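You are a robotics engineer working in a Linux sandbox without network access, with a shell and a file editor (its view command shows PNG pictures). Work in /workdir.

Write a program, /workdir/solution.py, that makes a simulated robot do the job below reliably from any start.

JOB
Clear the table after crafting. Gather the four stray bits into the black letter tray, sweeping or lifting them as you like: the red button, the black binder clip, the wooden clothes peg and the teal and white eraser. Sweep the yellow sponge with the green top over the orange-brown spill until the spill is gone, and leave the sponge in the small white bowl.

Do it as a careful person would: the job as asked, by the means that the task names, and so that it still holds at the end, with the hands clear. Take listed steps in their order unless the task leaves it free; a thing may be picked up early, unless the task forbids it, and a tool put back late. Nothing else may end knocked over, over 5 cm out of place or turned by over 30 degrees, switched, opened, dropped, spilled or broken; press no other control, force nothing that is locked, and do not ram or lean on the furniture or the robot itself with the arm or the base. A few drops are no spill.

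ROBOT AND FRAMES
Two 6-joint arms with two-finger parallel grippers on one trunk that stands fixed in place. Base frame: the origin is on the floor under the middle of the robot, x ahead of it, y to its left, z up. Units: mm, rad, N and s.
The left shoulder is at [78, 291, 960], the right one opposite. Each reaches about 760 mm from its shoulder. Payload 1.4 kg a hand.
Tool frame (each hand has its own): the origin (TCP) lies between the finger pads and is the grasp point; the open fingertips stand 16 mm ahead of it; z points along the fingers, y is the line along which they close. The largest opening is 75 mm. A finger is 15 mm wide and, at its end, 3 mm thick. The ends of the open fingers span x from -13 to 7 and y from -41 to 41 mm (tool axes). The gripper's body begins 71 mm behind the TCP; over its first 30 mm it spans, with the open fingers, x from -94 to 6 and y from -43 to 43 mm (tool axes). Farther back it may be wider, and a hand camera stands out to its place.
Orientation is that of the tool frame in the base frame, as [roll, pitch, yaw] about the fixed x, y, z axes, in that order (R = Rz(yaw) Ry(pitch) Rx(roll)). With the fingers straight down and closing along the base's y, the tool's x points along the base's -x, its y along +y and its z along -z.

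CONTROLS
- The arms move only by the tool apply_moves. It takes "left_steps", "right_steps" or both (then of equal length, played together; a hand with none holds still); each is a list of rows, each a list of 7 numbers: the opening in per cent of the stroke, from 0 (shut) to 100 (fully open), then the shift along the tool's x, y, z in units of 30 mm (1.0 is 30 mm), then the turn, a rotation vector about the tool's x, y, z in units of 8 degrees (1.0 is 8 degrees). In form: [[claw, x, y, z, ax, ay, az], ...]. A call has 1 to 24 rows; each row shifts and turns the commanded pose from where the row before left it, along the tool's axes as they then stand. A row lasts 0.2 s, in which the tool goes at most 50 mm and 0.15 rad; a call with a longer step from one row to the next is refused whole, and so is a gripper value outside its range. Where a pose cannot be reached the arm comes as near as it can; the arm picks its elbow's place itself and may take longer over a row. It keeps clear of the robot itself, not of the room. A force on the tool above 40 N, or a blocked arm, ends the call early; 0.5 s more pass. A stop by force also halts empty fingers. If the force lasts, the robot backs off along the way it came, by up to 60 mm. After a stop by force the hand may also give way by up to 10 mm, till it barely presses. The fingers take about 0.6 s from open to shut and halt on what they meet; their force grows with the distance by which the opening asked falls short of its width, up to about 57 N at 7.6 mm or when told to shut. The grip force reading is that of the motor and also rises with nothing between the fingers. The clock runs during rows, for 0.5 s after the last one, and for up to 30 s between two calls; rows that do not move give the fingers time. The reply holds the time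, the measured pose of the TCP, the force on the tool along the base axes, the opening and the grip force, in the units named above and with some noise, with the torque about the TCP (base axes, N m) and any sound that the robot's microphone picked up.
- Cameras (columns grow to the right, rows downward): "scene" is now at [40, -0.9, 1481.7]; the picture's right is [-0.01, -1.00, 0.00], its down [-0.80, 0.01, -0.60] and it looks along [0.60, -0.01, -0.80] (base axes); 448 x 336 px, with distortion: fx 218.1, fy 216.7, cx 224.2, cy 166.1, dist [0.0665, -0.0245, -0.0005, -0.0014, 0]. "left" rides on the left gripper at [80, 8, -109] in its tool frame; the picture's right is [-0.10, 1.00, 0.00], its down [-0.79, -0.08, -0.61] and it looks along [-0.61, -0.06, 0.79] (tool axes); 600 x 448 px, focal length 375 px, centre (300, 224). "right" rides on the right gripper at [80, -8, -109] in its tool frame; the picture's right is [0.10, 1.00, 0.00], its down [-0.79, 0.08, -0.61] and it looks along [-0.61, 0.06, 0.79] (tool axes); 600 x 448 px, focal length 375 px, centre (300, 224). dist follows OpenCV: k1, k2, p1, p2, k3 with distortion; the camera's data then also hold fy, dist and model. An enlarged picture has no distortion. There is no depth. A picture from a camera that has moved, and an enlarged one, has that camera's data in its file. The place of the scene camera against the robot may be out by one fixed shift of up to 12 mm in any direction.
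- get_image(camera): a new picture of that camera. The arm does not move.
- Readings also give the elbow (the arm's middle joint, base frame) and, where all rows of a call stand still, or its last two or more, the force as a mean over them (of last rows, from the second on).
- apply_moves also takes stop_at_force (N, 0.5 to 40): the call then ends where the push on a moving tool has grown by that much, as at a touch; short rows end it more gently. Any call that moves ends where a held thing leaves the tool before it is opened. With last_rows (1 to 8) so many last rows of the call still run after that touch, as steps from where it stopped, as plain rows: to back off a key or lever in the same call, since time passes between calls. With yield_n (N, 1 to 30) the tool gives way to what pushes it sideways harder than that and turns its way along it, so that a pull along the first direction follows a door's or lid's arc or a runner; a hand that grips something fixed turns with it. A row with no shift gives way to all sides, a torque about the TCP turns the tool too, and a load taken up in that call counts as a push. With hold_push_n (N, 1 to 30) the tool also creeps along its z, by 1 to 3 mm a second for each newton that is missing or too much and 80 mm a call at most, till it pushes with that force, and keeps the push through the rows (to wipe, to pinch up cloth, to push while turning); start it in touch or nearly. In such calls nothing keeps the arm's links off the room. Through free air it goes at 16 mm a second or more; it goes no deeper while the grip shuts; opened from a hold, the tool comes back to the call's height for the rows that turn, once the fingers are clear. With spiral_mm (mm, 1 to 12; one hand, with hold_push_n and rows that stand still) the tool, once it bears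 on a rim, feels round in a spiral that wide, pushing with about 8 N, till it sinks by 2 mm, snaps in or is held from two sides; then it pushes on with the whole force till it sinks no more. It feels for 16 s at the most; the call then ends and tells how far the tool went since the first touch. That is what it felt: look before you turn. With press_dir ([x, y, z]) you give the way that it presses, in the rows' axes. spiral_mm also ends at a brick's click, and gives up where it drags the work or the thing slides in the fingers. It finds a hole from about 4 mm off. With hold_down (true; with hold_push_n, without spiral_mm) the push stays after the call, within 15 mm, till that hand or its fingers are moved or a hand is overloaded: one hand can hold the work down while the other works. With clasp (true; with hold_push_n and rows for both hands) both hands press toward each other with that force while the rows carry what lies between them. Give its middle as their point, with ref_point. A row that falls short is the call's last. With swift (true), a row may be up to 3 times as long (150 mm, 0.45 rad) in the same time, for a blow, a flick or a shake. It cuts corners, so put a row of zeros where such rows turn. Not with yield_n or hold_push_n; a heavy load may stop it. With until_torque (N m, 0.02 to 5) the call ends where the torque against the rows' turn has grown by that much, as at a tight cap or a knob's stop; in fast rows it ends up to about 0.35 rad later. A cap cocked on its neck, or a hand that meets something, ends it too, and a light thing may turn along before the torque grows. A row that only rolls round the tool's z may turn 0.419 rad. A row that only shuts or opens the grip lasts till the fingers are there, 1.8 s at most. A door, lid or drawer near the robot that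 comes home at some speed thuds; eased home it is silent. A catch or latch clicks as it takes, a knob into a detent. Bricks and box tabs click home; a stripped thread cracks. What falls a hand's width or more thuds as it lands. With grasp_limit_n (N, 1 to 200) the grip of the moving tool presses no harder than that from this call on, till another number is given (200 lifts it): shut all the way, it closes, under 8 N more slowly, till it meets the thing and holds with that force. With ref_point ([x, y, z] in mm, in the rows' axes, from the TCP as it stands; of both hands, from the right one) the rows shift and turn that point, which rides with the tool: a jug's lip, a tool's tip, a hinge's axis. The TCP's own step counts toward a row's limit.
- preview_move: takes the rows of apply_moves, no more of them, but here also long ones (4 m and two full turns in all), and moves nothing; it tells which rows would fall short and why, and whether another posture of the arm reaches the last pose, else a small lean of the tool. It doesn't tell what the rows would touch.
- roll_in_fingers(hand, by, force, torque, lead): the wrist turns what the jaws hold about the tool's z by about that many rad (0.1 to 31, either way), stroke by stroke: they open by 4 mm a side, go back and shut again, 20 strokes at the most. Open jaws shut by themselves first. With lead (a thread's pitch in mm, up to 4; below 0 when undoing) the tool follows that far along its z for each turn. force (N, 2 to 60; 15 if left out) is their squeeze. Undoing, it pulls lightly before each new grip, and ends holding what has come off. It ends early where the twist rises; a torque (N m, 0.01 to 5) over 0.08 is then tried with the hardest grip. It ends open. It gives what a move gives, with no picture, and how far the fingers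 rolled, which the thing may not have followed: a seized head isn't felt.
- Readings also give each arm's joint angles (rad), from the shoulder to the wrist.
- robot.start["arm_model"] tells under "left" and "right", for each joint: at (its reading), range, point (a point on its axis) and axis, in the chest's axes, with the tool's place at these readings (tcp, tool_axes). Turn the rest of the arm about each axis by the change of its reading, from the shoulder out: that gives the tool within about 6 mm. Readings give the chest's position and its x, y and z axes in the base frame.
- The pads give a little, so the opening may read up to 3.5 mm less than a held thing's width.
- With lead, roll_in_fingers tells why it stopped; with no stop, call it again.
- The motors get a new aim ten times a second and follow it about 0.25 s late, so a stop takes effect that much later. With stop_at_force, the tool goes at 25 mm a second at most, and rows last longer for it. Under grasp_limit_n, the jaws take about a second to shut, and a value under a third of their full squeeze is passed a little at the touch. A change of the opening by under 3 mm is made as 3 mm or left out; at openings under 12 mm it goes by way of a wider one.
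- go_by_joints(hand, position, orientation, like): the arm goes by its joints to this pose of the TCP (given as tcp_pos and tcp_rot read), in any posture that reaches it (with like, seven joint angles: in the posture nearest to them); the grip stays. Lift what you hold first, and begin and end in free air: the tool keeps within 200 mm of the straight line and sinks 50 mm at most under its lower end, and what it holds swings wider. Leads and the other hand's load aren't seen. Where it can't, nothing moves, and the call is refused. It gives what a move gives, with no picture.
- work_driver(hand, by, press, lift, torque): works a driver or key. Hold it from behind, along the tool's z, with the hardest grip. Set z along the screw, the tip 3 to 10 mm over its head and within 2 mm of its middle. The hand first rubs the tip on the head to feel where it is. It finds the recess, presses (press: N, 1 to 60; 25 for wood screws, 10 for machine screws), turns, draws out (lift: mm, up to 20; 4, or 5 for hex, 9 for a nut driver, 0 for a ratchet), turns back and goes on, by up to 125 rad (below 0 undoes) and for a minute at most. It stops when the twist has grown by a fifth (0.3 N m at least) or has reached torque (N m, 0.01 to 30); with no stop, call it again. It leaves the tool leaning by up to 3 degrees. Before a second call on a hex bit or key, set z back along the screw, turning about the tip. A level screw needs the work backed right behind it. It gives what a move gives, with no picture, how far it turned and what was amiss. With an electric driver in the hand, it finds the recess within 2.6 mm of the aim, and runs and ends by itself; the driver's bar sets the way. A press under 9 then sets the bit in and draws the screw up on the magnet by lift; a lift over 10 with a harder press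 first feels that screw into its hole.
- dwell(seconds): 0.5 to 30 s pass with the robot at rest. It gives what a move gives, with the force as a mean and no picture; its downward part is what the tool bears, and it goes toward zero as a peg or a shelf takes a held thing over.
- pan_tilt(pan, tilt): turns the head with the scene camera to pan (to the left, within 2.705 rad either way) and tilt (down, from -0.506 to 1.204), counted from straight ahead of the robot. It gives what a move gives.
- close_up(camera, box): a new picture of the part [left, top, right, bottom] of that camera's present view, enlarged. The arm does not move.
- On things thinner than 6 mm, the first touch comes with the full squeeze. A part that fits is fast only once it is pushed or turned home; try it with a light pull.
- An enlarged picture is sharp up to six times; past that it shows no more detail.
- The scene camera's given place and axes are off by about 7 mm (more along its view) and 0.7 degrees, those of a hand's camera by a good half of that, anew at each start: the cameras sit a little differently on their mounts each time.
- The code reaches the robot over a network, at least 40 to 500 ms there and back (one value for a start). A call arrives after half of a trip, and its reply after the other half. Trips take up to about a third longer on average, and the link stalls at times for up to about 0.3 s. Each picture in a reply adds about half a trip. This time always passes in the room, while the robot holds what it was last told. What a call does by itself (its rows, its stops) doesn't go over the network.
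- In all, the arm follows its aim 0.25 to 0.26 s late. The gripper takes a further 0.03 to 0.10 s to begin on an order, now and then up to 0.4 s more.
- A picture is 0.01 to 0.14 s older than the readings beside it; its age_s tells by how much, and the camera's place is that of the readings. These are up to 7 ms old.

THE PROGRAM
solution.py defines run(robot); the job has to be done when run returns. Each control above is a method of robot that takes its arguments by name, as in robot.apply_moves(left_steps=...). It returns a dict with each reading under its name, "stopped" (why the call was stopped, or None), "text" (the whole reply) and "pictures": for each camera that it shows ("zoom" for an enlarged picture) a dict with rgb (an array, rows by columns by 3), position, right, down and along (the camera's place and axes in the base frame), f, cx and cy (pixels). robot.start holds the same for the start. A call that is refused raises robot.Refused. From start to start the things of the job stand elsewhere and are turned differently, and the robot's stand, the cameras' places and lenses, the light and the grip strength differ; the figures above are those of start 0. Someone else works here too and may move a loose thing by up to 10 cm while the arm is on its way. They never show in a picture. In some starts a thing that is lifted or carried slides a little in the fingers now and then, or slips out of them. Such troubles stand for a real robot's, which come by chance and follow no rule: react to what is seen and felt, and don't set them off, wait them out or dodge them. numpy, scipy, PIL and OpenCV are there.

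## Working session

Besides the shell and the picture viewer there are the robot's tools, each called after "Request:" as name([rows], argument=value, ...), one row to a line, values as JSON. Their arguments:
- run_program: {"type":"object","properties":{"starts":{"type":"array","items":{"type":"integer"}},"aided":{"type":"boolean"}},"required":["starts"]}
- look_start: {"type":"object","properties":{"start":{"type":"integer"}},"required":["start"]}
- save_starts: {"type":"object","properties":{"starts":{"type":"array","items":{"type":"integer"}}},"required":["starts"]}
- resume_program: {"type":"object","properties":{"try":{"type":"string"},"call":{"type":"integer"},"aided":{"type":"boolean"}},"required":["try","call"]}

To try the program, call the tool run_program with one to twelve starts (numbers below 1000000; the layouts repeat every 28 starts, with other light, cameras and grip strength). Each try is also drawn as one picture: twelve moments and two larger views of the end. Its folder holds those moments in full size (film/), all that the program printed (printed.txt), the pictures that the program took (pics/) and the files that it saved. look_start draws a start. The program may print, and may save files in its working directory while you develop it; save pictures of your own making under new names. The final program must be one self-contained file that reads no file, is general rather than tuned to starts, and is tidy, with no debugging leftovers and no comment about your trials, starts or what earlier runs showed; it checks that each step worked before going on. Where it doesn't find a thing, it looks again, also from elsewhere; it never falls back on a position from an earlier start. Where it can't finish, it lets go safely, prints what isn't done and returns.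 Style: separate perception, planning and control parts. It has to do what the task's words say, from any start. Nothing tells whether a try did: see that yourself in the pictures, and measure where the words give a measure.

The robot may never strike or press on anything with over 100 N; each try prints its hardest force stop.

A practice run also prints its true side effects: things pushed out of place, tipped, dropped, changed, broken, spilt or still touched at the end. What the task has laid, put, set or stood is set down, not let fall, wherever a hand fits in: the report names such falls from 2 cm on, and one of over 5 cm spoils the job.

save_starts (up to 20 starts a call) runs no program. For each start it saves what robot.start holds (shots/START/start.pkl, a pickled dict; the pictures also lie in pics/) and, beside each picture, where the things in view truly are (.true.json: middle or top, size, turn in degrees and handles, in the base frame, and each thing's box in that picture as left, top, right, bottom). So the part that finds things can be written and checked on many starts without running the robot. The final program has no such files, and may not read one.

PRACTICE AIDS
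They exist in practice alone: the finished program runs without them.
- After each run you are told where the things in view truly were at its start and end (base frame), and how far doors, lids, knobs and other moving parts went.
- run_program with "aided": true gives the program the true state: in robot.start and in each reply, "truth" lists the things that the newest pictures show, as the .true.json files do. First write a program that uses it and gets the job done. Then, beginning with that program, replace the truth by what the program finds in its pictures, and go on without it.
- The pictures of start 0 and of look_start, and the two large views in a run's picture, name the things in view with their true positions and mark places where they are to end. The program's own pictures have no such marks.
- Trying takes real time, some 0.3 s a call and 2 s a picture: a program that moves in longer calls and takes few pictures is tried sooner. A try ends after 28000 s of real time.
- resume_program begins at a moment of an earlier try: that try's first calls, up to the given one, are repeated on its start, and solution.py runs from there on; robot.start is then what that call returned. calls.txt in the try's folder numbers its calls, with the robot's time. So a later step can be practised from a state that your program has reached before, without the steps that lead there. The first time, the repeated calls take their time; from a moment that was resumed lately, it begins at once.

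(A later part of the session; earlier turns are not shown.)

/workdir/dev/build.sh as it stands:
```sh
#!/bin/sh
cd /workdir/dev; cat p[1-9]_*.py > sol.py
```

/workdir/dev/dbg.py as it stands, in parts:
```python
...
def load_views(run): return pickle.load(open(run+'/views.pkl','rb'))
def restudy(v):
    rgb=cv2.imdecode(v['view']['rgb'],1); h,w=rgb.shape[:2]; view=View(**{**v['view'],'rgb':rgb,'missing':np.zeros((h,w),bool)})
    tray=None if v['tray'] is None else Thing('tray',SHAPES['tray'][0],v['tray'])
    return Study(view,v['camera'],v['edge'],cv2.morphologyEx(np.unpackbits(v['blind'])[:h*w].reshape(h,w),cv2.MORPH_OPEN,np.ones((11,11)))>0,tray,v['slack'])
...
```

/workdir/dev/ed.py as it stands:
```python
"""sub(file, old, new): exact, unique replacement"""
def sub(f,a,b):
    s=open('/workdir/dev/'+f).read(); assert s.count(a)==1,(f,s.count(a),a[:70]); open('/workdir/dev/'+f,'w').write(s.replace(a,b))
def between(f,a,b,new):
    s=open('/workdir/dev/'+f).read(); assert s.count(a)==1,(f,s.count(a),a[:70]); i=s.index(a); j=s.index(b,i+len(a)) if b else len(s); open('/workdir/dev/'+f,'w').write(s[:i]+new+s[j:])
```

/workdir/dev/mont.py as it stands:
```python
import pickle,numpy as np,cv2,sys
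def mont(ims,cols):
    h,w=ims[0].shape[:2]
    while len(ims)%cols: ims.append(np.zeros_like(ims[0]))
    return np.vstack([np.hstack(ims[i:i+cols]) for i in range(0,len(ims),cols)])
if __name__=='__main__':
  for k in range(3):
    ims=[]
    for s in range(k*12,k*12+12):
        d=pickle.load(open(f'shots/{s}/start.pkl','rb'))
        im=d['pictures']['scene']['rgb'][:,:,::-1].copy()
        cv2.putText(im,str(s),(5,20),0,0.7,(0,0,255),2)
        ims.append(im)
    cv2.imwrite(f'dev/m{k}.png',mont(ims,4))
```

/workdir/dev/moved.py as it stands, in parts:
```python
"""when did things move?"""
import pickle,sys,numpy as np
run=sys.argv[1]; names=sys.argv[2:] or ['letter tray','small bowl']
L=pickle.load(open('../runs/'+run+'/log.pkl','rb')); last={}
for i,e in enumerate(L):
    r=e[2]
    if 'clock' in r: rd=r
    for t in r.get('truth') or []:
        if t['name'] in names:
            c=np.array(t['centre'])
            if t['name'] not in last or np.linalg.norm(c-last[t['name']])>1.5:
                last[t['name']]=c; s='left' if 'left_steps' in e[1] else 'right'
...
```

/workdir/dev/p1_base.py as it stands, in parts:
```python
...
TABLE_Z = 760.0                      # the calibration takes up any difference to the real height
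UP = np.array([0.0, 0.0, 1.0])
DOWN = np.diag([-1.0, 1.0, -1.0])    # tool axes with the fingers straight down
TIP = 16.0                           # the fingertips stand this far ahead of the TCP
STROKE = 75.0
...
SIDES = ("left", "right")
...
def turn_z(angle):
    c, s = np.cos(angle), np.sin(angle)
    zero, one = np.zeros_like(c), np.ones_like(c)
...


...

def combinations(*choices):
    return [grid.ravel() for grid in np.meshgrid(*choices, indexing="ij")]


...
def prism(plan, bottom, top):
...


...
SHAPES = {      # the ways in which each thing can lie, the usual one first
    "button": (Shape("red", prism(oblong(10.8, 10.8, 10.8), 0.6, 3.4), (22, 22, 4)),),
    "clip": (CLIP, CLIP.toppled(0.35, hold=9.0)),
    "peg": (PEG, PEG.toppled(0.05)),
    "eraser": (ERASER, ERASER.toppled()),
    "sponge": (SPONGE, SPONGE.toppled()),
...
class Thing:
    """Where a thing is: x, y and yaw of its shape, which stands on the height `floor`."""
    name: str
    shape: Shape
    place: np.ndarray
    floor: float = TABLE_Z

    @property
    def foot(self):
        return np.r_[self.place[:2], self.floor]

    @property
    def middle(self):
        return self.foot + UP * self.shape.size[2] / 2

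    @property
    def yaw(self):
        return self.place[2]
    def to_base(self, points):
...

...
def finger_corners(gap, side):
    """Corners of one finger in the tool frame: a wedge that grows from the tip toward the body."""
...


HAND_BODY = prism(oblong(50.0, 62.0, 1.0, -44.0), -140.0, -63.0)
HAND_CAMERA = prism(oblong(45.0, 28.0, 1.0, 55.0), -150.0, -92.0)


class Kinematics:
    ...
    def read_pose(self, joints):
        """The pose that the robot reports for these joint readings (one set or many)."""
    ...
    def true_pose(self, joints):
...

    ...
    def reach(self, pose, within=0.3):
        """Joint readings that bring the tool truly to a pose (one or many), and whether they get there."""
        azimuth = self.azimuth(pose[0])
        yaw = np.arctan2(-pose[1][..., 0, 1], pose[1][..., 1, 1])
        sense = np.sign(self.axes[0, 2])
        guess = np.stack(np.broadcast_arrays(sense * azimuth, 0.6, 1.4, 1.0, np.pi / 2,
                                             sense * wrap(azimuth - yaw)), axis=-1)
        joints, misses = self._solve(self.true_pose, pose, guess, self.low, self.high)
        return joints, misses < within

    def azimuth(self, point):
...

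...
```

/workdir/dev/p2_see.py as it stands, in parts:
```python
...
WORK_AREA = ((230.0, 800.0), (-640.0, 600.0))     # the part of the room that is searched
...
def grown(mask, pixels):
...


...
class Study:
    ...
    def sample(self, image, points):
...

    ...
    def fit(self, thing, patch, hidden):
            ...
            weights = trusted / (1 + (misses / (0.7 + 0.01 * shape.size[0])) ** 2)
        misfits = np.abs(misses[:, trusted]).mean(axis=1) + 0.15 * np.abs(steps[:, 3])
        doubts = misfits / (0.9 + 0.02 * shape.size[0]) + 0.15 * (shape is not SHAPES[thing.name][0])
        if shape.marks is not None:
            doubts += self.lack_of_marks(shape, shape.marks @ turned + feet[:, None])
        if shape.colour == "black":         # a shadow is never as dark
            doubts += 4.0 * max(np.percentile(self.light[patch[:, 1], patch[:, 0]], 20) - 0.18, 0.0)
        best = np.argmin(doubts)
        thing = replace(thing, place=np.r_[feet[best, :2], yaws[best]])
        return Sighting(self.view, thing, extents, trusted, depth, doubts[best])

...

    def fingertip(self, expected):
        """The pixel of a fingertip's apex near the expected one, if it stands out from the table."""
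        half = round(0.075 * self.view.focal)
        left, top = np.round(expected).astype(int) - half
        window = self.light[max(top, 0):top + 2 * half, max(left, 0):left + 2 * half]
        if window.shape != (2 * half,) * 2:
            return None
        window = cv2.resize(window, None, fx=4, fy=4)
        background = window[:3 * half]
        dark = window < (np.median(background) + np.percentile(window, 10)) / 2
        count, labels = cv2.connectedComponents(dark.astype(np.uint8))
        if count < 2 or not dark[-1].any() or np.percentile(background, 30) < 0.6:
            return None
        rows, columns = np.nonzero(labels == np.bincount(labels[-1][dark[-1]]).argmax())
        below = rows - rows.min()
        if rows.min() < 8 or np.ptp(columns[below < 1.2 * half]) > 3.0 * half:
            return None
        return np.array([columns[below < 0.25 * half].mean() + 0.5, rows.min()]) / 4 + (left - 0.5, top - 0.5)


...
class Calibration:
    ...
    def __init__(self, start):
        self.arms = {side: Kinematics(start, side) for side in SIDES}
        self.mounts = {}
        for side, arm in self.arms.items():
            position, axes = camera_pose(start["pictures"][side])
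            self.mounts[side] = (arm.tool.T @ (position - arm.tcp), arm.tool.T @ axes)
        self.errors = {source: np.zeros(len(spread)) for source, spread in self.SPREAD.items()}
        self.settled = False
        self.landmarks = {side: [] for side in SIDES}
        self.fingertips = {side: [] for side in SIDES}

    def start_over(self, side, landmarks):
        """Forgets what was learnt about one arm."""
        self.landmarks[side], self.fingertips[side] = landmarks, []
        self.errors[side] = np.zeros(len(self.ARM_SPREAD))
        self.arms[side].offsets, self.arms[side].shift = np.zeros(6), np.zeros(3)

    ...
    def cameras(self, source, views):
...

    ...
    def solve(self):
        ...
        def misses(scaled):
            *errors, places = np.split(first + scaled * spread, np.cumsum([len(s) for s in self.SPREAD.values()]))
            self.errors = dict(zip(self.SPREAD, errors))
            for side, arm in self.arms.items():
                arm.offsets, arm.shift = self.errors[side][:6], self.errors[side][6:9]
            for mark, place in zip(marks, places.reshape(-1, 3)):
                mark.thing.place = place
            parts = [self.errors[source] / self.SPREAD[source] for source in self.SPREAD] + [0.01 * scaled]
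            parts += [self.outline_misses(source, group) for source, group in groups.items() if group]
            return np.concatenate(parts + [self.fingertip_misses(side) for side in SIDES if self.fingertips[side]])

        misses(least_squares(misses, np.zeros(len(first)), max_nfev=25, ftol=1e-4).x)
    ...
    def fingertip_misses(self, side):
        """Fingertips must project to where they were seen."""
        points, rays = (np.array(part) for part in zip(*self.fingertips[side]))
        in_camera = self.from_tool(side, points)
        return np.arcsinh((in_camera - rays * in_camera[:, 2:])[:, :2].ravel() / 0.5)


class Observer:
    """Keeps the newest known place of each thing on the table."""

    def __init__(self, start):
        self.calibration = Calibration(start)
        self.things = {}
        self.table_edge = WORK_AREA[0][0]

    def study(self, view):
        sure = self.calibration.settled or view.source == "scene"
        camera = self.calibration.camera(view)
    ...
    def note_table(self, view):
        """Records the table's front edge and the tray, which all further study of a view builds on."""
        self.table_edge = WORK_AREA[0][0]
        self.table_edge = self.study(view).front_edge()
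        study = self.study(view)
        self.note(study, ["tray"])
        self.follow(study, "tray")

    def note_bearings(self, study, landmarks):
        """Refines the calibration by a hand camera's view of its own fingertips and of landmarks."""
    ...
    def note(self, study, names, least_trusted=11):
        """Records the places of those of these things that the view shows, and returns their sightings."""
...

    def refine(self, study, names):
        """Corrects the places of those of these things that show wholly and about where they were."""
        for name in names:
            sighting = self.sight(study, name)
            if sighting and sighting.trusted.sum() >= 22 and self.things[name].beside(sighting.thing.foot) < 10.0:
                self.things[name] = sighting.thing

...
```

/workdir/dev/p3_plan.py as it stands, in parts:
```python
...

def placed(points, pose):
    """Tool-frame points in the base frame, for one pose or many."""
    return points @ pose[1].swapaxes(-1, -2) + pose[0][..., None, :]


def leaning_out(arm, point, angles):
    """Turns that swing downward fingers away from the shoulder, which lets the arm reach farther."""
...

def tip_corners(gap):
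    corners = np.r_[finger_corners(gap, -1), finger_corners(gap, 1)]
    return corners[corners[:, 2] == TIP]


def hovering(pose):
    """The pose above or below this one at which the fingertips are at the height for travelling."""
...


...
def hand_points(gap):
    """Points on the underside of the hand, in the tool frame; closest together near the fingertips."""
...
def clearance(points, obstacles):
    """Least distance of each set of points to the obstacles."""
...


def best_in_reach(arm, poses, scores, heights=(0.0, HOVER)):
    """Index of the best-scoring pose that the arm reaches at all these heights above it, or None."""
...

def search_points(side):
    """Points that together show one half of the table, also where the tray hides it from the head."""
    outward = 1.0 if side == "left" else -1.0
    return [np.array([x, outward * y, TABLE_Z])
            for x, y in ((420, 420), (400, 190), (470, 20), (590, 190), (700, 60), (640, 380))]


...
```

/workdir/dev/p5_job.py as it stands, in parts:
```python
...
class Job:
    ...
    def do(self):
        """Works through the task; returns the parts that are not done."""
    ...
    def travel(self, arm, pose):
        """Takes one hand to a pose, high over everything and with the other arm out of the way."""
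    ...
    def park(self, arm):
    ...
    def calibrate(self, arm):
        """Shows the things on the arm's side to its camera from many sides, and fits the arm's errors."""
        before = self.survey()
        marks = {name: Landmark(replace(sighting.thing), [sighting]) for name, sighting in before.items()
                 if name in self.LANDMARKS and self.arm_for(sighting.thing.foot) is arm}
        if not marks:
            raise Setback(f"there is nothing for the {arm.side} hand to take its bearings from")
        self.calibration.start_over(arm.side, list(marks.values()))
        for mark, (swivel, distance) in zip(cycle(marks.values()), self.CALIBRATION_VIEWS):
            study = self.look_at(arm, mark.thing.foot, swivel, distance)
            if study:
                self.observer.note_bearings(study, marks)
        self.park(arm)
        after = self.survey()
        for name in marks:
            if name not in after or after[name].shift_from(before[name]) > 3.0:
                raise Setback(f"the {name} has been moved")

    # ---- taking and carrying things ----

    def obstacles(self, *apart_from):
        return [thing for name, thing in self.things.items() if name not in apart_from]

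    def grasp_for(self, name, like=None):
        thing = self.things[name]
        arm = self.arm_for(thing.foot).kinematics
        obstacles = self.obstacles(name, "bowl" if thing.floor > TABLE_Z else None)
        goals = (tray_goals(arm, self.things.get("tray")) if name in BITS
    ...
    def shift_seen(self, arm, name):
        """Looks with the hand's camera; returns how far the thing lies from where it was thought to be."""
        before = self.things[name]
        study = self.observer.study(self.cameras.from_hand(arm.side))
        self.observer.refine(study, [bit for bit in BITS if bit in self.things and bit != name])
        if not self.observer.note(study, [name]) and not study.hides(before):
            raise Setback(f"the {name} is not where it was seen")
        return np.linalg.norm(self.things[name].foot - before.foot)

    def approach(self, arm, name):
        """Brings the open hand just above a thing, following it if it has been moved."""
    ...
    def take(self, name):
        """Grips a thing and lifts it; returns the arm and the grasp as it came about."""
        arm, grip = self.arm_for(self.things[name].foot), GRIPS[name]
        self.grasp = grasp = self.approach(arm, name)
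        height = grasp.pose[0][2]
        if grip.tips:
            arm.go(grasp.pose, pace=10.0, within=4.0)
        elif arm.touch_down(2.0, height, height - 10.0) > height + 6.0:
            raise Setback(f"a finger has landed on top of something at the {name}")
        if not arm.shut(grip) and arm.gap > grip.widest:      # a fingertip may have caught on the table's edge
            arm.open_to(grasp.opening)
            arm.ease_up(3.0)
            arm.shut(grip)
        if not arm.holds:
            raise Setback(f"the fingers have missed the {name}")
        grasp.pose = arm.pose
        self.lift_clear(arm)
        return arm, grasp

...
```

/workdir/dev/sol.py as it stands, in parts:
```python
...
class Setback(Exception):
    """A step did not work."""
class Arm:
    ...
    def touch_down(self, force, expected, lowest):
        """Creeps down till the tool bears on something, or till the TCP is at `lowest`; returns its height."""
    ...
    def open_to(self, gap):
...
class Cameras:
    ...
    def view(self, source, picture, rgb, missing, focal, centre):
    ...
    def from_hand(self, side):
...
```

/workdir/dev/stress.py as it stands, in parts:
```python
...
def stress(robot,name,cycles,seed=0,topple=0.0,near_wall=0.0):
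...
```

View /workdir/dev/v.png

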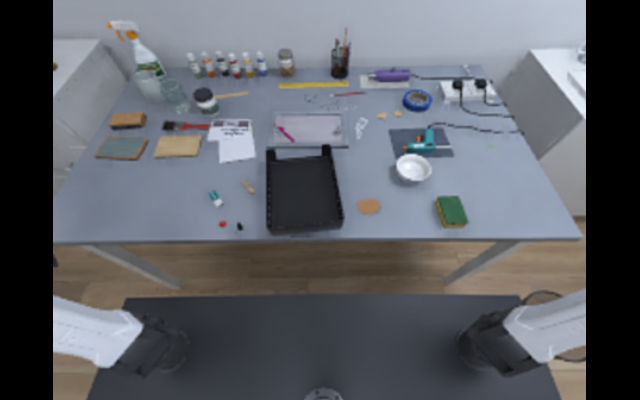

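```bash
cd /workdir/dev; python - <<'E'
from ed import *
sub('p3_plan.py','''def placed(points, pose):
    """Tool-frame points in the base frame, for one pose or many."""
    return points @ pose[1].swapaxes(-1, -2) + pose[0][..., None, :]


''','')
sub('p3_plan.py','''def tip_corners(gap):
    corners = np.r_[finger_corners(gap, -1), finger_corners(gap, 1)]
    return corners[corners[:, 2] == TIP]


''','')
sub('p1_base.py','''def combinations(''','''def placed(points, pose):
    """Tool-frame points in the base frame, for one pose or many."""
    return points @ pose[1].swapaxes(-1, -2) + pose[0][..., None, :]


def combinations(''')
sub('p1_base.py','''HAND_BODY = prism(''','''def tip_corners(gap):
    corners = np.r_[finger_corners(gap, -1), finger_corners(gap, 1)]
    return corners[corners[:, 2] == TIP]


HAND_BODY = prism(''')
sub('p1_base.py','''-150.0, -92.0)
''','''-150.0, -92.0)
TRUNK = np.array([160.0, 470.0, 1030.0])      # the robot's body lies within this x, this y to either side and this z
''')
sub('p1_base.py','''        return joints, misses < within
''','''        corners = placed(np.r_[HAND_BODY[::6], HAND_CAMERA[::6]], self.read_pose(joints))
        return joints, (misses < within) & (np.abs(corners) > TRUNK - within).any(axis=-1).all(axis=-1)
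''')
sub('p2_see.py','''    def fingertip(self, expected):''','''    def bare_spots(self):
        """Points of the table with nothing on it for the span of an open hand around them."""
        plain = (np.abs(self.relative - 1).max(axis=2) < 0.2) & self.table & ~self.blind
        ahead, across = (np.arange(*limits, 2.0) for limits in WORK_AREA)
        grid = np.stack(np.broadcast_arrays(ahead[:, None], across, TABLE_Z), axis=-1)
        return grid[::8, ::8][~grown(~self.sample(plain, grid), 28)[::8, ::8]]

    def fingertip(self, expected):''')
sub('p2_see.py','''        self.fingertips = {side: [] for side in SIDES}
''','''        self.fingertips = {side: [] for side in SIDES}
        self.touches = {side: [] for side in SIDES}      # joint readings with the open fingers on the table
''')
sub('p2_see.py','''self.landmarks[side], self.fingertips[side] = landmarks, []''','''self.landmarks[side], self.fingertips[side], self.touches[side] = landmarks, [], []''')
sub('p2_see.py','''            return np.concatenate(parts + [self.fingertip_misses(side) for side in SIDES if self.fingertips[side]])
''','''            parts += [self.fingertip_misses(side) for side in SIDES if self.fingertips[side]]
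            return np.concatenate(parts + [self.touch_misses(side) for side in SIDES if self.touches[side]])
''')
sub('p2_see.py','''.ravel() / 0.5)
''','''.ravel() / 0.5)

    def touch_misses(self, side):
        """Fingertips must be at the table's height where they were felt to touch it."""
        tips = placed(tip_corners(STROKE), self.arms[side].true_pose(np.array(self.touches[side])))
        return (tips[..., 2].min(axis=1) - TABLE_Z) / 0.6

    def note_touch(self, side, joints):
        self.touches[side].append(joints)
        self.solve()
''')
sub('p2_see.py','''        self.table_edge = WORK_AREA[0][0]

    def study''','''        self.table_edge = WORK_AREA[0][0]
        self.bare_spots = np.zeros((0, 3))

    def study''')
sub('p2_see.py','''        """Records the table's front edge and the tray, which all further study of a view builds on."""''','''        """Records the table's front edge and bare spots, and the tray, which all further study builds on."""''')
sub('p2_see.py','''        study = self.study(view)
        self.note(study, ["tray"])''','''        study = self.study(view)
        self.bare_spots = study.bare_spots()
        self.note(study, ["tray"])''')
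sub('p3_plan.py','''def search_points(side):''','''def plan_touch(arm, spots, near, obstacles):
    """An upright tool pose with the open fingers on one of these spots of the table, near a point; or None."""
    spot, swivels = combinations(np.arange(len(spots)), (-1.2, 0.0, 1.2))
    poses = spots[spot] + UP * TIP, turn_z(arm.azimuth(spots[spot]) + swivels) @ DOWN
    free = clearance(placed(hand_points(STROKE), poses), obstacles) > 25.0
    best = best_in_reach(arm, poses, np.where(free, -0.05 * np.linalg.norm(spots[spot] - near, axis=1), -np.inf))
    return None if best is None else (poses[0][best], poses[1][best])


def search_points(side):''')
sub('p5_job.py','''                self.observer.note_bearings(study, marks)
        self.park(arm)''','''                self.observer.note_bearings(study, marks)
        self.feel_table(arm, np.mean([mark.thing.foot for mark in marks.values()], axis=0))
        self.park(arm)''')
sub('p5_job.py','''    # ---- taking and carrying things ----
''','''    def feel_table(self, arm, near):
        """Touches the bare table near a point, which tells its height better than pictures do."""
        pose = plan_touch(arm.kinematics, self.observer.bare_spots, near, self.obstacles())
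        if pose is None:
            return
        self.travel(arm, hovering(pose))
        arm.open_to(STROKE)
        self.observer.note_bearings(self.observer.study(self.cameras.from_hand(arm.side)), {})
        height = pose[0][2]
        if abs(arm.touch_down(2.0, height, height - 22.0) - height) > 20.0:
            raise Setback("the table is not felt where it is seen")
        self.calibration.note_touch(arm.side, arm.joints)

    # ---- taking and carrying things ----
''')
sub('p5_job.py','''> height + 6.0:
''','''> height + 6.0:
            self.feel_table(arm, grasp.thing.foot)
''')
E
sh build.sh; cat t_plan.py
```

```text
"""plans every grasp, place, stroke from the true layouts"""
from dbg import *
import json,sys
for n in map(int,sys.argv[1:]):
    start=pickle.load(open(f'../shots/{n}/start.pkl','rb')); T={}
    for c in ('scene','left','right'):
        for t in json.load(open(f'../shots/{n}/pics/000_{c}.true.json'))['things']:
            for k,v in TRUE_NAMES.items():
                if t['name']==v: T[k]=Thing(k,SHAPES[k][0],np.r_[t['centre'][:2],np.radians(t.get('yaw',0)+(90 if k=='tray' else 0))])
    A={s:Kinematics(start,s) for s in SIDES}; out=[]; t0=time.process_time(); G=[]
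    for k in BITS:
        if k not in T: continue
        g=plan_grasp(A['left'],T[k],[t for o,t in T.items() if o!=k],T['tray'].foot[0]-150,None,tray_goals(A['left'],T['tray']))
        p=g and plan_tray_place(A['left'],g,T['tray'],G)
        if p: G.append(g.thing_at(p))
        out.append(f"{k[0]}:"+('NO' if g is None else f"r{g.room:.0f} l{np.degrees(np.arccos(-g.pose[1][2,2])):.0f} "+('NOPLACE' if p is None else f"t{np.degrees(np.arccos(min(1,(p[1]@g.pose[1].T)[2,2]))):.0f}")))
    if 'sponge' in T and 'bowl' in T:
      for yaw in (0,):
        T['sponge'].place[2]=yaw
        a=np.linspace(0,6.28,40); st=T['tray'].foot+[-35,-190,0]+np.c_[31*np.cos(a),38*np.sin(a),0*a]
        g=plan_grasp(A['right'],T['sponge'],[t for o,t in T.items() if o!='sponge'],T['tray'].foot[0]-150,None,sponge_goals(A['right'],st,T['bowl']))
        s=g and plan_strokes(A['right'],g,st,[T['tray'],T['bowl']],T['tray'].foot[0]-150); p=g and plan_bowl_place(A['right'],g,T['bowl'],[T['tray']])
        out.append('s:'+('NO' if g is None else f"r{g.room:.0f} l{np.degrees(np.arccos(-g.pose[1][2,2])):.0f} "+('NOWIPE' if s is None else f"{len(s)}x{np.linalg.norm(s[0][0][0]-s[0][1][0]):.0f}")+(' NOBOWL' if p is None else f" t{np.degrees(np.arccos(min(1,(p[1]@g.pose[1].T)[2,2]))):.0f}")+f" a{len(list(plan_asides(A['right'],g,st)))}"))
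    print(n,' | '.join(out),f'{time.process_time()-t0:.0f}s',flush=True)
```

```bash
cd /workdir/dev
(python t_plan.py $(seq 0 27) > plan.txt 2>&1 &) ; cat > ../solution.py <<'E'
import sys; sys.path.insert(0,'/workdir/dev')
import stress
def run(robot): stress.stress(robot,'clip',10,seed=5,near_wall=0.4)
E
```

```text
(no output)
```

Request:
run_program(starts=[9], aided=true)

```text
start 9: the program ran to its end; ended at 552 s after 376 calls; force stops 0; side effects: none; picture: runs/023_start9/film.png
truly, at the start (base frame, mm): button middle [390.0, 301.0, 762.0], turned -4.0 degrees; letter tray middle [503.0, 60.0, 792.0], turned 96.0 degrees; binder clip middle [372.0, 236.0, 772.0], turned 12.0 degrees; clothes peg middle [525.0, 248.0, 765.0], turned -140.0 degrees; eraser middle [479.0, 339.0, 766.0], turned -144.0 degrees; sponge middle [419.0, -393.0, 776.0]; small bowl middle [574.0, -304.0, 783.0], turned 67.0 degrees; binder clip jaw middle [376.0, 247.0, 772.0], turned to -0.0 degrees (shut 0.0, open 40.0)
truly, at the end (base frame, mm): button middle [390.0, 301.0, 762.0], turned -4.0 degrees; letter tray middle [503.0, 60.0, 792.0], turned 96.0 degrees; binder clip middle [458.0, 269.0, 761.0], turned 130.0 degrees; clothes peg middle [525.0, 248.0, 765.0], turned -140.0 degrees; eraser middle [479.0, 339.0, 766.0], turned -144.0 degrees; sponge middle [419.0, -393.0, 776.0]; small bowl middle [574.0, -304.0, 783.0], turned 67.0 degrees; binder clip jaw middle [452.0, 276.0, 769.0], turned to -0.0 degrees (shut 0.0, open 40.0)
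truly, parts that move: binder clip jaw turns from 0 (shut) to 40 (open) degrees: -0 at the start, -0 to 10.6 on the way, -0 at the end; clothes peg jaw turns from 0 (shut) to 22 (open) degrees: -0 at the start, -0 to -0 on the way, -0 at the end
[71] ok pose0 flip0 pitch-35 roll1 open48 gap22.6
[106] ok pose0 flip0 pitch-0 roll1 open48 gap23.9
[120] Setback: it has slipped from the fingers.
[126]    FAIL pose0 flip0 pitch-0 roll-4 open48
[161] ok pose1 flip0 pitch0 roll0 open48 gap24.8
[195] ok pose1 flip1 pitch0 roll1 open48 gap24.8
[228] ok pose1 flip1 pitch-17 roll2 open48 gap24.8
[261] Setback: the clip does not stay in one place.
[298] Setback: the clip does not stay in one place.
[340] ok pose1 flip1 pitch0 roll1 open38 gap24.8
[376] ok pose1 flip1 pitch6 roll-4 open48 gap24.8
```

```bash
cd /workdir/dev; cat plan.txt; r=$(ls -d ../runs/* | tail -1); cat $r/printed.txt;  grep touch_down $r/trace.txt | awk '{ if ($4<15) printf "%s(%d) ", $4, $(NF-2)}'
```

```text
0 b:r17 l0 t0 | c:r19 l0 t0 | p:r17 l17 t0 | e:r28 l0 t0 | s:r44 l17 3x122 t0 a2 4s
1 b:r13 l23 t0 | c:r39 l17 t0 | p:r16 l18 t0 | e:r37 l17 t17 | s:r25 l0 3x122 t0 a2 5s
2 b:r10 l6 t0 | c:r15 l20 t0 | p:r33 l0 t0 | e:r75 l0 t0 | s:r30 l2 3x122 t0 a2 4s
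3 b:r14 l17 t0 | c:r16 l6 t0 | e:r81 l0 t0 | s:r31 l17 3x122 t0 a2 3s
4 b:r16 l0 t0 | p:r25 l34 t0 | e:r29 l0 t0 | s:r73 l23 3x122 t0 a2 3s
5 b:r14 l17 t0 | c:r18 l40 t0 | p:r27 l17 t0 | e:r84 l17 t0 | s:r83 l17 3x123 t0 a2 4s
6 b:r15 l6 t0 | c:r21 l0 t0 | p:r14 l40 t0 | e:r58 l0 t0 | s:r57 l17 3x122 t0 a2 4s
7 b:r8 l0 t0 | c:r15 l11 t0 | p:r68 l0 t0 | e:r19 l23 t0 | s:r70 l23 3x122 t0 a2 4s
8 b:r19 l0 t0 | c:r20 l0 t0 | p:r31 l0 t0 | e:r46 l0 t0 | s:r45 l0 3x80 t0 a2 4s
9 b:r17 l0 t0 | c:r20 l0 t0 | p:r22 l0 t0 | e:r59 l0 t0 | s:r24 l6 3x80 t0 a2 4s
10 b:r17 l0 t0 | c:r14 l6 t0 | p:r18 l11 t0 | e:r64 l0 t0 | s:r37 l12 3x122 t0 a2 4s
11 b:r15 l0 t0 | p:r45 l4 t0 | e:r20 l0 t0 | s:r25 l0 3x122 t0 a2 3s
12 b:r43 l0 t0 | c:r5 l6 t0 | p:r12 l11 t0 | e:r29 l0 t0 | s:r17 l2 3x80 t0 a2 4s
13 c:r20 l17 t0 | p:r52 l23 t0 | e:r16 l17 t0 | s:r100 l34 3x81 t0 a2 4s
14 b:r26 l0 t0 | c:r10 l15 t0 | p:r97 l0 t0 | e:r45 l0 t0 | s:r52 l0 3x122 t0 a2 4s
15 b:r43 l0 t0 | c:r18 l0 t0 | p:r27 l11 t0 | e:r30 l0 t0 | s:r100 l17 3x81 t0 a2 4s
16 b:r11 l23 t0 | c:r27 l0 t0 | p:r32 l0 t0 | e:r67 l0 t0 | s:r48 l0 3x80 t0 a2 4s
17 b:r15 l11 t0 | c:r12 l0 t0 | p:r42 l4 t0 | e:r14 l6 t0 | s:r51 l17 3x84 t0 a2 4s
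18 b:r26 l0 t0 | c:r12 l36 t0 | p:r46 l0 t0 | e:r25 l0 t0 | s:r37 l0 3x122 t0 a2 5s
19 b:r15 l0 t0 | c:r8 l8 t0 | p:r13 l11 t0 | e:r21 l0 t0 | s:r37 l17 3x81 t0 a2 5s
20 b:r15 l0 t0 | c:r21 l0 t0 | p:r17 l0 t0 | e:r13 l42 t0 | s:r19 l0 3x122 t0 a2 5s
21 b:r25 l0 t0 | c:r45 l0 t0 | p:r17 l0 t0 | e:r19 l0 t9 | s:r23 l0 3x81 t0 a2 5s
22 b:r15 l0 t0 | c:r38 l0 t0 | e:r56 l0 t0 | s:r100 l17 3x81 t0 a2 4s
23 b:r17 l0 t0 | c:r18 l0 t0 | p:r27 l0 t0 | e:r28 l0 t0 | s:r34 l0 3x80 t0 a2 5s
24 b:r18 l6 t0 | c:r14 l26 t0 | p:r14 l28 t0 | e:r24 l11 t0 | s:r100 l0 3x102 t0 a2 5s
25 b:r15 l0 t0 | c:r27 l0 t0 | p:r51 l17 t0 | e:r19 l0 t0 | s:r78 l23 3x123 t0 a2 5s
26 b:r48 l0 t0 | c:r1 l23 t0 | p:r86 l0 t0 | e:r96 l0 t0 | s:r59 l0 3x122 t0 a2 4s
27 b:r15 l23 t0 | c:r14 l0 t0 | p:r21 l11 t0 | e:r28 l0 t9 | s:r80 l17 3x122 t0 a2 5s
[71] ok pose0 flip0 pitch-35 roll1 open48 gap22.6
[106] ok pose0 flip0 pitch-0 roll1 open48 gap23.9
[120] Setback: it has slipped from the fingers.
[126]    FAIL pose0 flip0 pitch-0 roll-4 open48
[161] ok pose1 flip0 pitch0 roll0 open48 gap24.8
[195] ok pose1 flip1 pitch0 roll1 open48 gap24.8
[228] ok pose1 flip1 pitch-17 roll2 open48 gap24.8
[261] Setback: the clip does not stay in one place.
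[298] Setback: the clip does not stay in one place.
[340] ok pose1 flip1 pitch0 roll1 open38 gap24.8
[376] ok pose1 flip1 pitch6 roll-4 open48 gap24.8
7.7(75) -1.0(48) -2.3(22) 0.1(47) -0.2(23) 0.2(47) 0.4(49) -0.8(24) -1.0(48) -0.5(24) -0.1(47) -0.6(24) -0.4(37) -0.1(24) 0.6(47) 1.0(24) 
```

```bash
cd /workdir/dev; python pics.py ../runs/023_start9 4 400 107:126; cp v.png v1.png; python pics.py ../runs/023_start9 4 400 229:298; sed -n '/^\[106/,/^\[126/p' ../runs/023_start9/trace.txt | cut -c1-170; python moved.py 023_start9 'binder clip' | awk '$1>100 && $1<130' | cut -c1-200
```

```text
[106] ok pose0 flip0 pitch-0 roll1 open48 gap23.9
  open_to t=166.7 tipz 101.0  F [-2.9, -0.2, 1.0] gap 48.0 grip 0.0 
  settle t=172.0 tipz 35.7 err(tool) [-1.1 -0.2 -0.7] rot [ 0.  -0.2  0.4] F [-1.9, 0.2, 1.2] gap 48.0 grip 0.1 
  touch_down t=177.7 tipz 0.2  F [2.6, 1.3, 4.1] gap 47.7 grip 0.1 
  shut t=181.2 tipz 0.3  F [-4.1, 0.2, 3.3] gap 23.9 grip 7.5 
[120] Setback: it has slipped from the fingers.
  open_to t=186.1 tipz 90.8  F [0.7, -0.8, -1.3] gap 75.0 grip 0.0 
[123] survey []
      {'tray': [512.0, 63.0], 'bowl': [583.0, -307.0], 'button': [395.0, 305.0], 'clip': [402.0, 382.0], 'peg': [533.0, 248.0], 'eraser': [485.0, 345.0], 'sponge': [426.0
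[126]    FAIL pose0 flip0 pitch-0 roll-4 open48
119 apply_moves [] binder clip [400. 379. 762.] -44.0 90 left [436.5, 384.7, 855.0] [-0.6, 0.0, -2.7] 18.0
```

View /workdir/dev/v1.png

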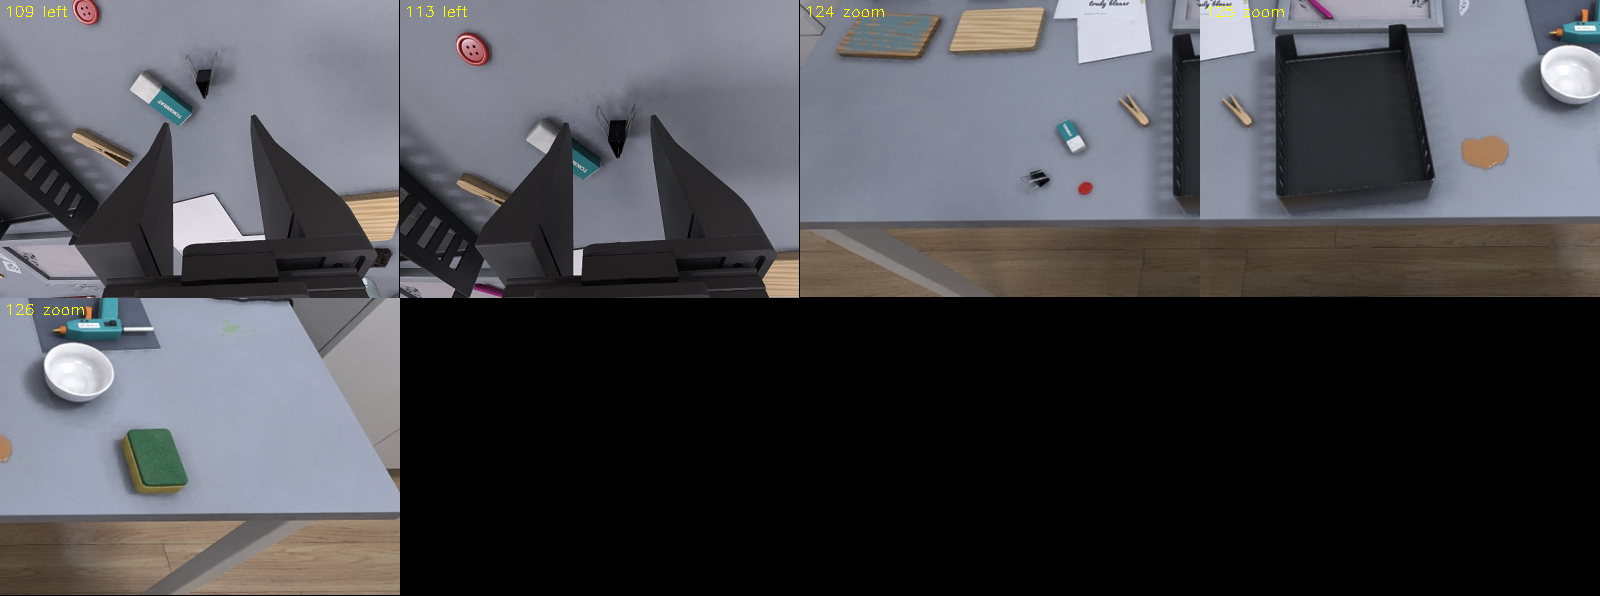

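View /workdir/dev/v.png

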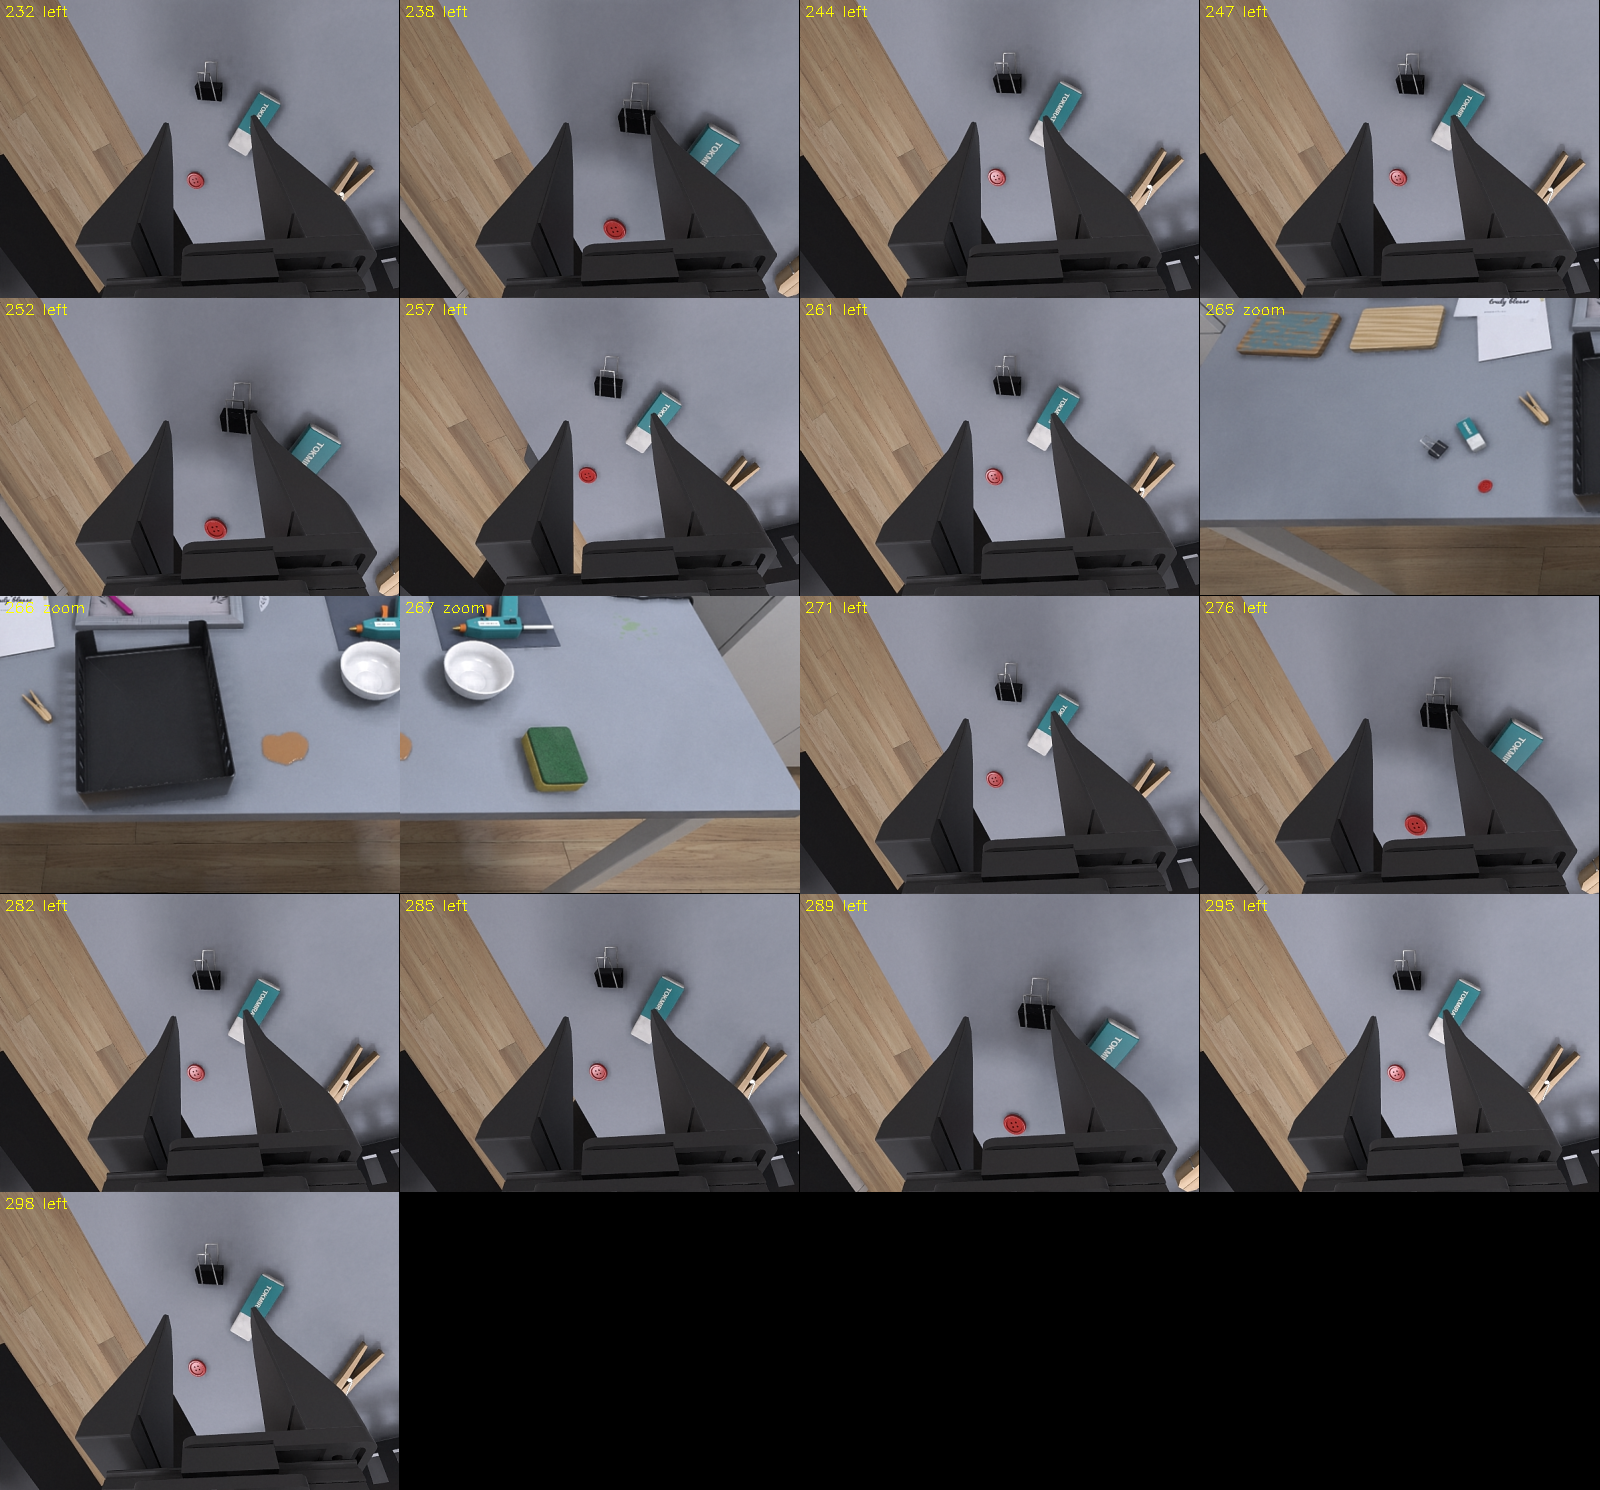

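```bash
cd /workdir/dev; cat t_clip.py; python t_clip.py clip 023_start9:232,238,244,247,252,257,261,276,289; grep -h shut ../runs/021_start10/trace.txt ../runs/023_start9/trace.txt | awk '{printf "%s/%s ", $(NF-2), $NF}'
```

```text
from dbg import *
import sys
name=sys.argv[1]; ims=[]
for spec in sys.argv[2:]:
    r,ks=spec.split(':'); V=load_views('../runs/'+r)
    for k in map(int,ks.split(',')):
        v=V[k]; st=restudy(v); F=sorted(st.find(name),key=lambda s:s.doubt)
        print(r,k,[(SHAPES[name].index(s.thing.shape),round(float(s.doubt),2),int(s.trusted.sum()),*np.round(s.thing.place*[1,1,57.3]).astype(int).tolist()) for s in F[:4]])
        if not F: continue
        t=F[0].thing; p=st.view.pixels(st.to_camera(t.middle)); h=int(t.shape.size[0]*0.8*st.view.focal/F[0].depth); z=150/h
        M=np.array([[z,0,150-z*p[0]],[0,z,150-z*p[1]]]); im=cv2.warpAffine(st.view.rgb,M,(300,300),flags=cv2.INTER_CUBIC)
        P=lambda x:np.round((st.view.pixels(st.to_camera(x))-p)*z+150).astype(np.int32)
        cv2.polylines(im,[cv2.convexHull(P(t.corners_seen_from(st.position)))],True,(255,0,0),1)
        if t.shape.marks is not None:
            for q in P(t.to_base(t.shape.marks)): cv2.circle(im,tuple(q.tolist()),1,(255,255,0),-1)
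        cv2.putText(im,str(k),(4,16),0,0.5,(255,255,0),1); ims.append(im)
from mont import mont
cv2.imwrite('v.png',mont(ims,6)[...,::-1])
023_start9 232 [(1, 0.15, 24, 457, 397, 242), (1, 0.21, 24, 457, 397, 242), (1, 0.36, 24, 457, 397, 240), (0, 1.23, 24, 452, 397, 291)]
023_start9 238 [(1, 0.1, 12, 460, 395, 240), (1, 0.11, 12, 460, 395, 239), (0, 0.63, 12, 448, 396, 341), (0, 0.65, 12, 448, 395, 345)]
023_start9 244 [(1, 0.2, 24, 457, 398, 242), (1, 0.25, 24, 457, 398, 240), (1, 0.62, 24, 457, 398, 242), (0, 1.26, 24, 453, 397, 290)]
023_start9 247 [(1, 0.2, 24, 456, 399, 242), (1, 0.43, 24, 457, 399, 242), (1, 0.78, 24, 457, 399, 242), (0, 1.24, 24, 452, 399, 291)]
023_start9 252 [(1, 0.87, 17, 461, 397, 240), (0, 0.9, 19, 456, 401, 278), (0, 0.9, 21, 461, 402, 251), (1, 0.91, 19, 460, 396, 240)]
023_start9 257 [(1, 0.05, 24, 458, 399, 242), (1, 0.06, 24, 458, 399, 242), (1, 0.19, 24, 458, 399, 242), (0, 1.53, 24, 450, 398, 314)]
023_start9 261 [(1, 0.19, 24, 456, 398, 242), (1, 0.24, 24, 456, 398, 242), (1, 0.48, 24, 457, 398, 242), (0, 1.24, 24, 452, 397, 291)]
023_start9 276 [(1, 0.64, 16, 460, 396, 240), (1, 0.86, 20, 460, 396, 239), (0, 0.89, 20, 461, 401, 248), (1, 1.01, 20, 460, 397, 237)]
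023_start9 289 [(1, 0.09, 12, 460, 395, 240), (1, 0.2, 14, 460, 395, 239), (0, 0.62, 14, 448, 395, 345), (0, 0.63, 12, 448, 395, 341)]
22.8/7.3 24.8/7.6 24.1/7.8 25.1/10.3 24.8/8.0 26.1/7.3 25.7/7.7 24.8/8.0 23.4/7.8 24.1/7.9 24.4/8.7 25.4/9.7 22.8/7.8 26.1/6.8 26.4/7.3 23.9/7.0 23.9/7.3 23.9/7.5 24.8/11.1 24.8/15.2 24.8/15.5 24.8/12.3 24.8/14.8 
```

```bash
cd /workdir/dev; python - <<'E'
from ed import *
sub('p1_base.py','''    floor: float = TABLE_Z

    @property
    def foot''','''    floor: float = TABLE_Z
    sure: bool = False        # a hand's camera has seen its whole outline

    @property
    def foot''')
sub('p2_see.py','''        thing = replace(thing, place=np.r_[feet[best, :2], yaws[best]])
''','''        sure = self.view.source != "scene" and trusted.sum() >= 22
        thing = replace(thing, place=np.r_[feet[best, :2], yaws[best]], sure=sure)
''')
sub('p2_see.py','''sighting.trusted.sum() >= 22 and self.things''','''sighting.thing.sure and self.things''')
sub('p5_job.py','''        return np.linalg.norm(self.things[name].foot - before.foot)

    def approach''','''        shift = np.linalg.norm(self.things[name].foot - before.foot)
        if before.sure and not self.things[name].sure and shift < 15.0:
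            self.things[name], shift = before, 0.0
        return shift

    def approach''')
E
sh build.sh; cat > t_intray.py <<'E'
from dbg import *
from mont import mont
import glob
ims=[]
for run in [r for a in sys.argv[1:] for r in sorted(glob.glob('../runs/'+a+'*'))]:
    V=load_views(run); v=[x for x in V.values() if x['view']['source']=='scene'][-1]; st=restudy(v)
    t=Thing('tray',SHAPES['tray'][0],v['tray']); g=np.stack(np.broadcast_arrays(np.arange(150,-150,-.8)[:,None],np.arange(120,-120,-.8),3.),-1)
    ims.append(np.clip(255*(st.sample(st.relative,t.to_base(g))*1.2)**0.7,0,255).astype(np.uint8))
cv2.imwrite('v.png',mont(ims,5)[...,::-1])
E
python t_intray.py 018 019 020
```

```text
(no output)
```

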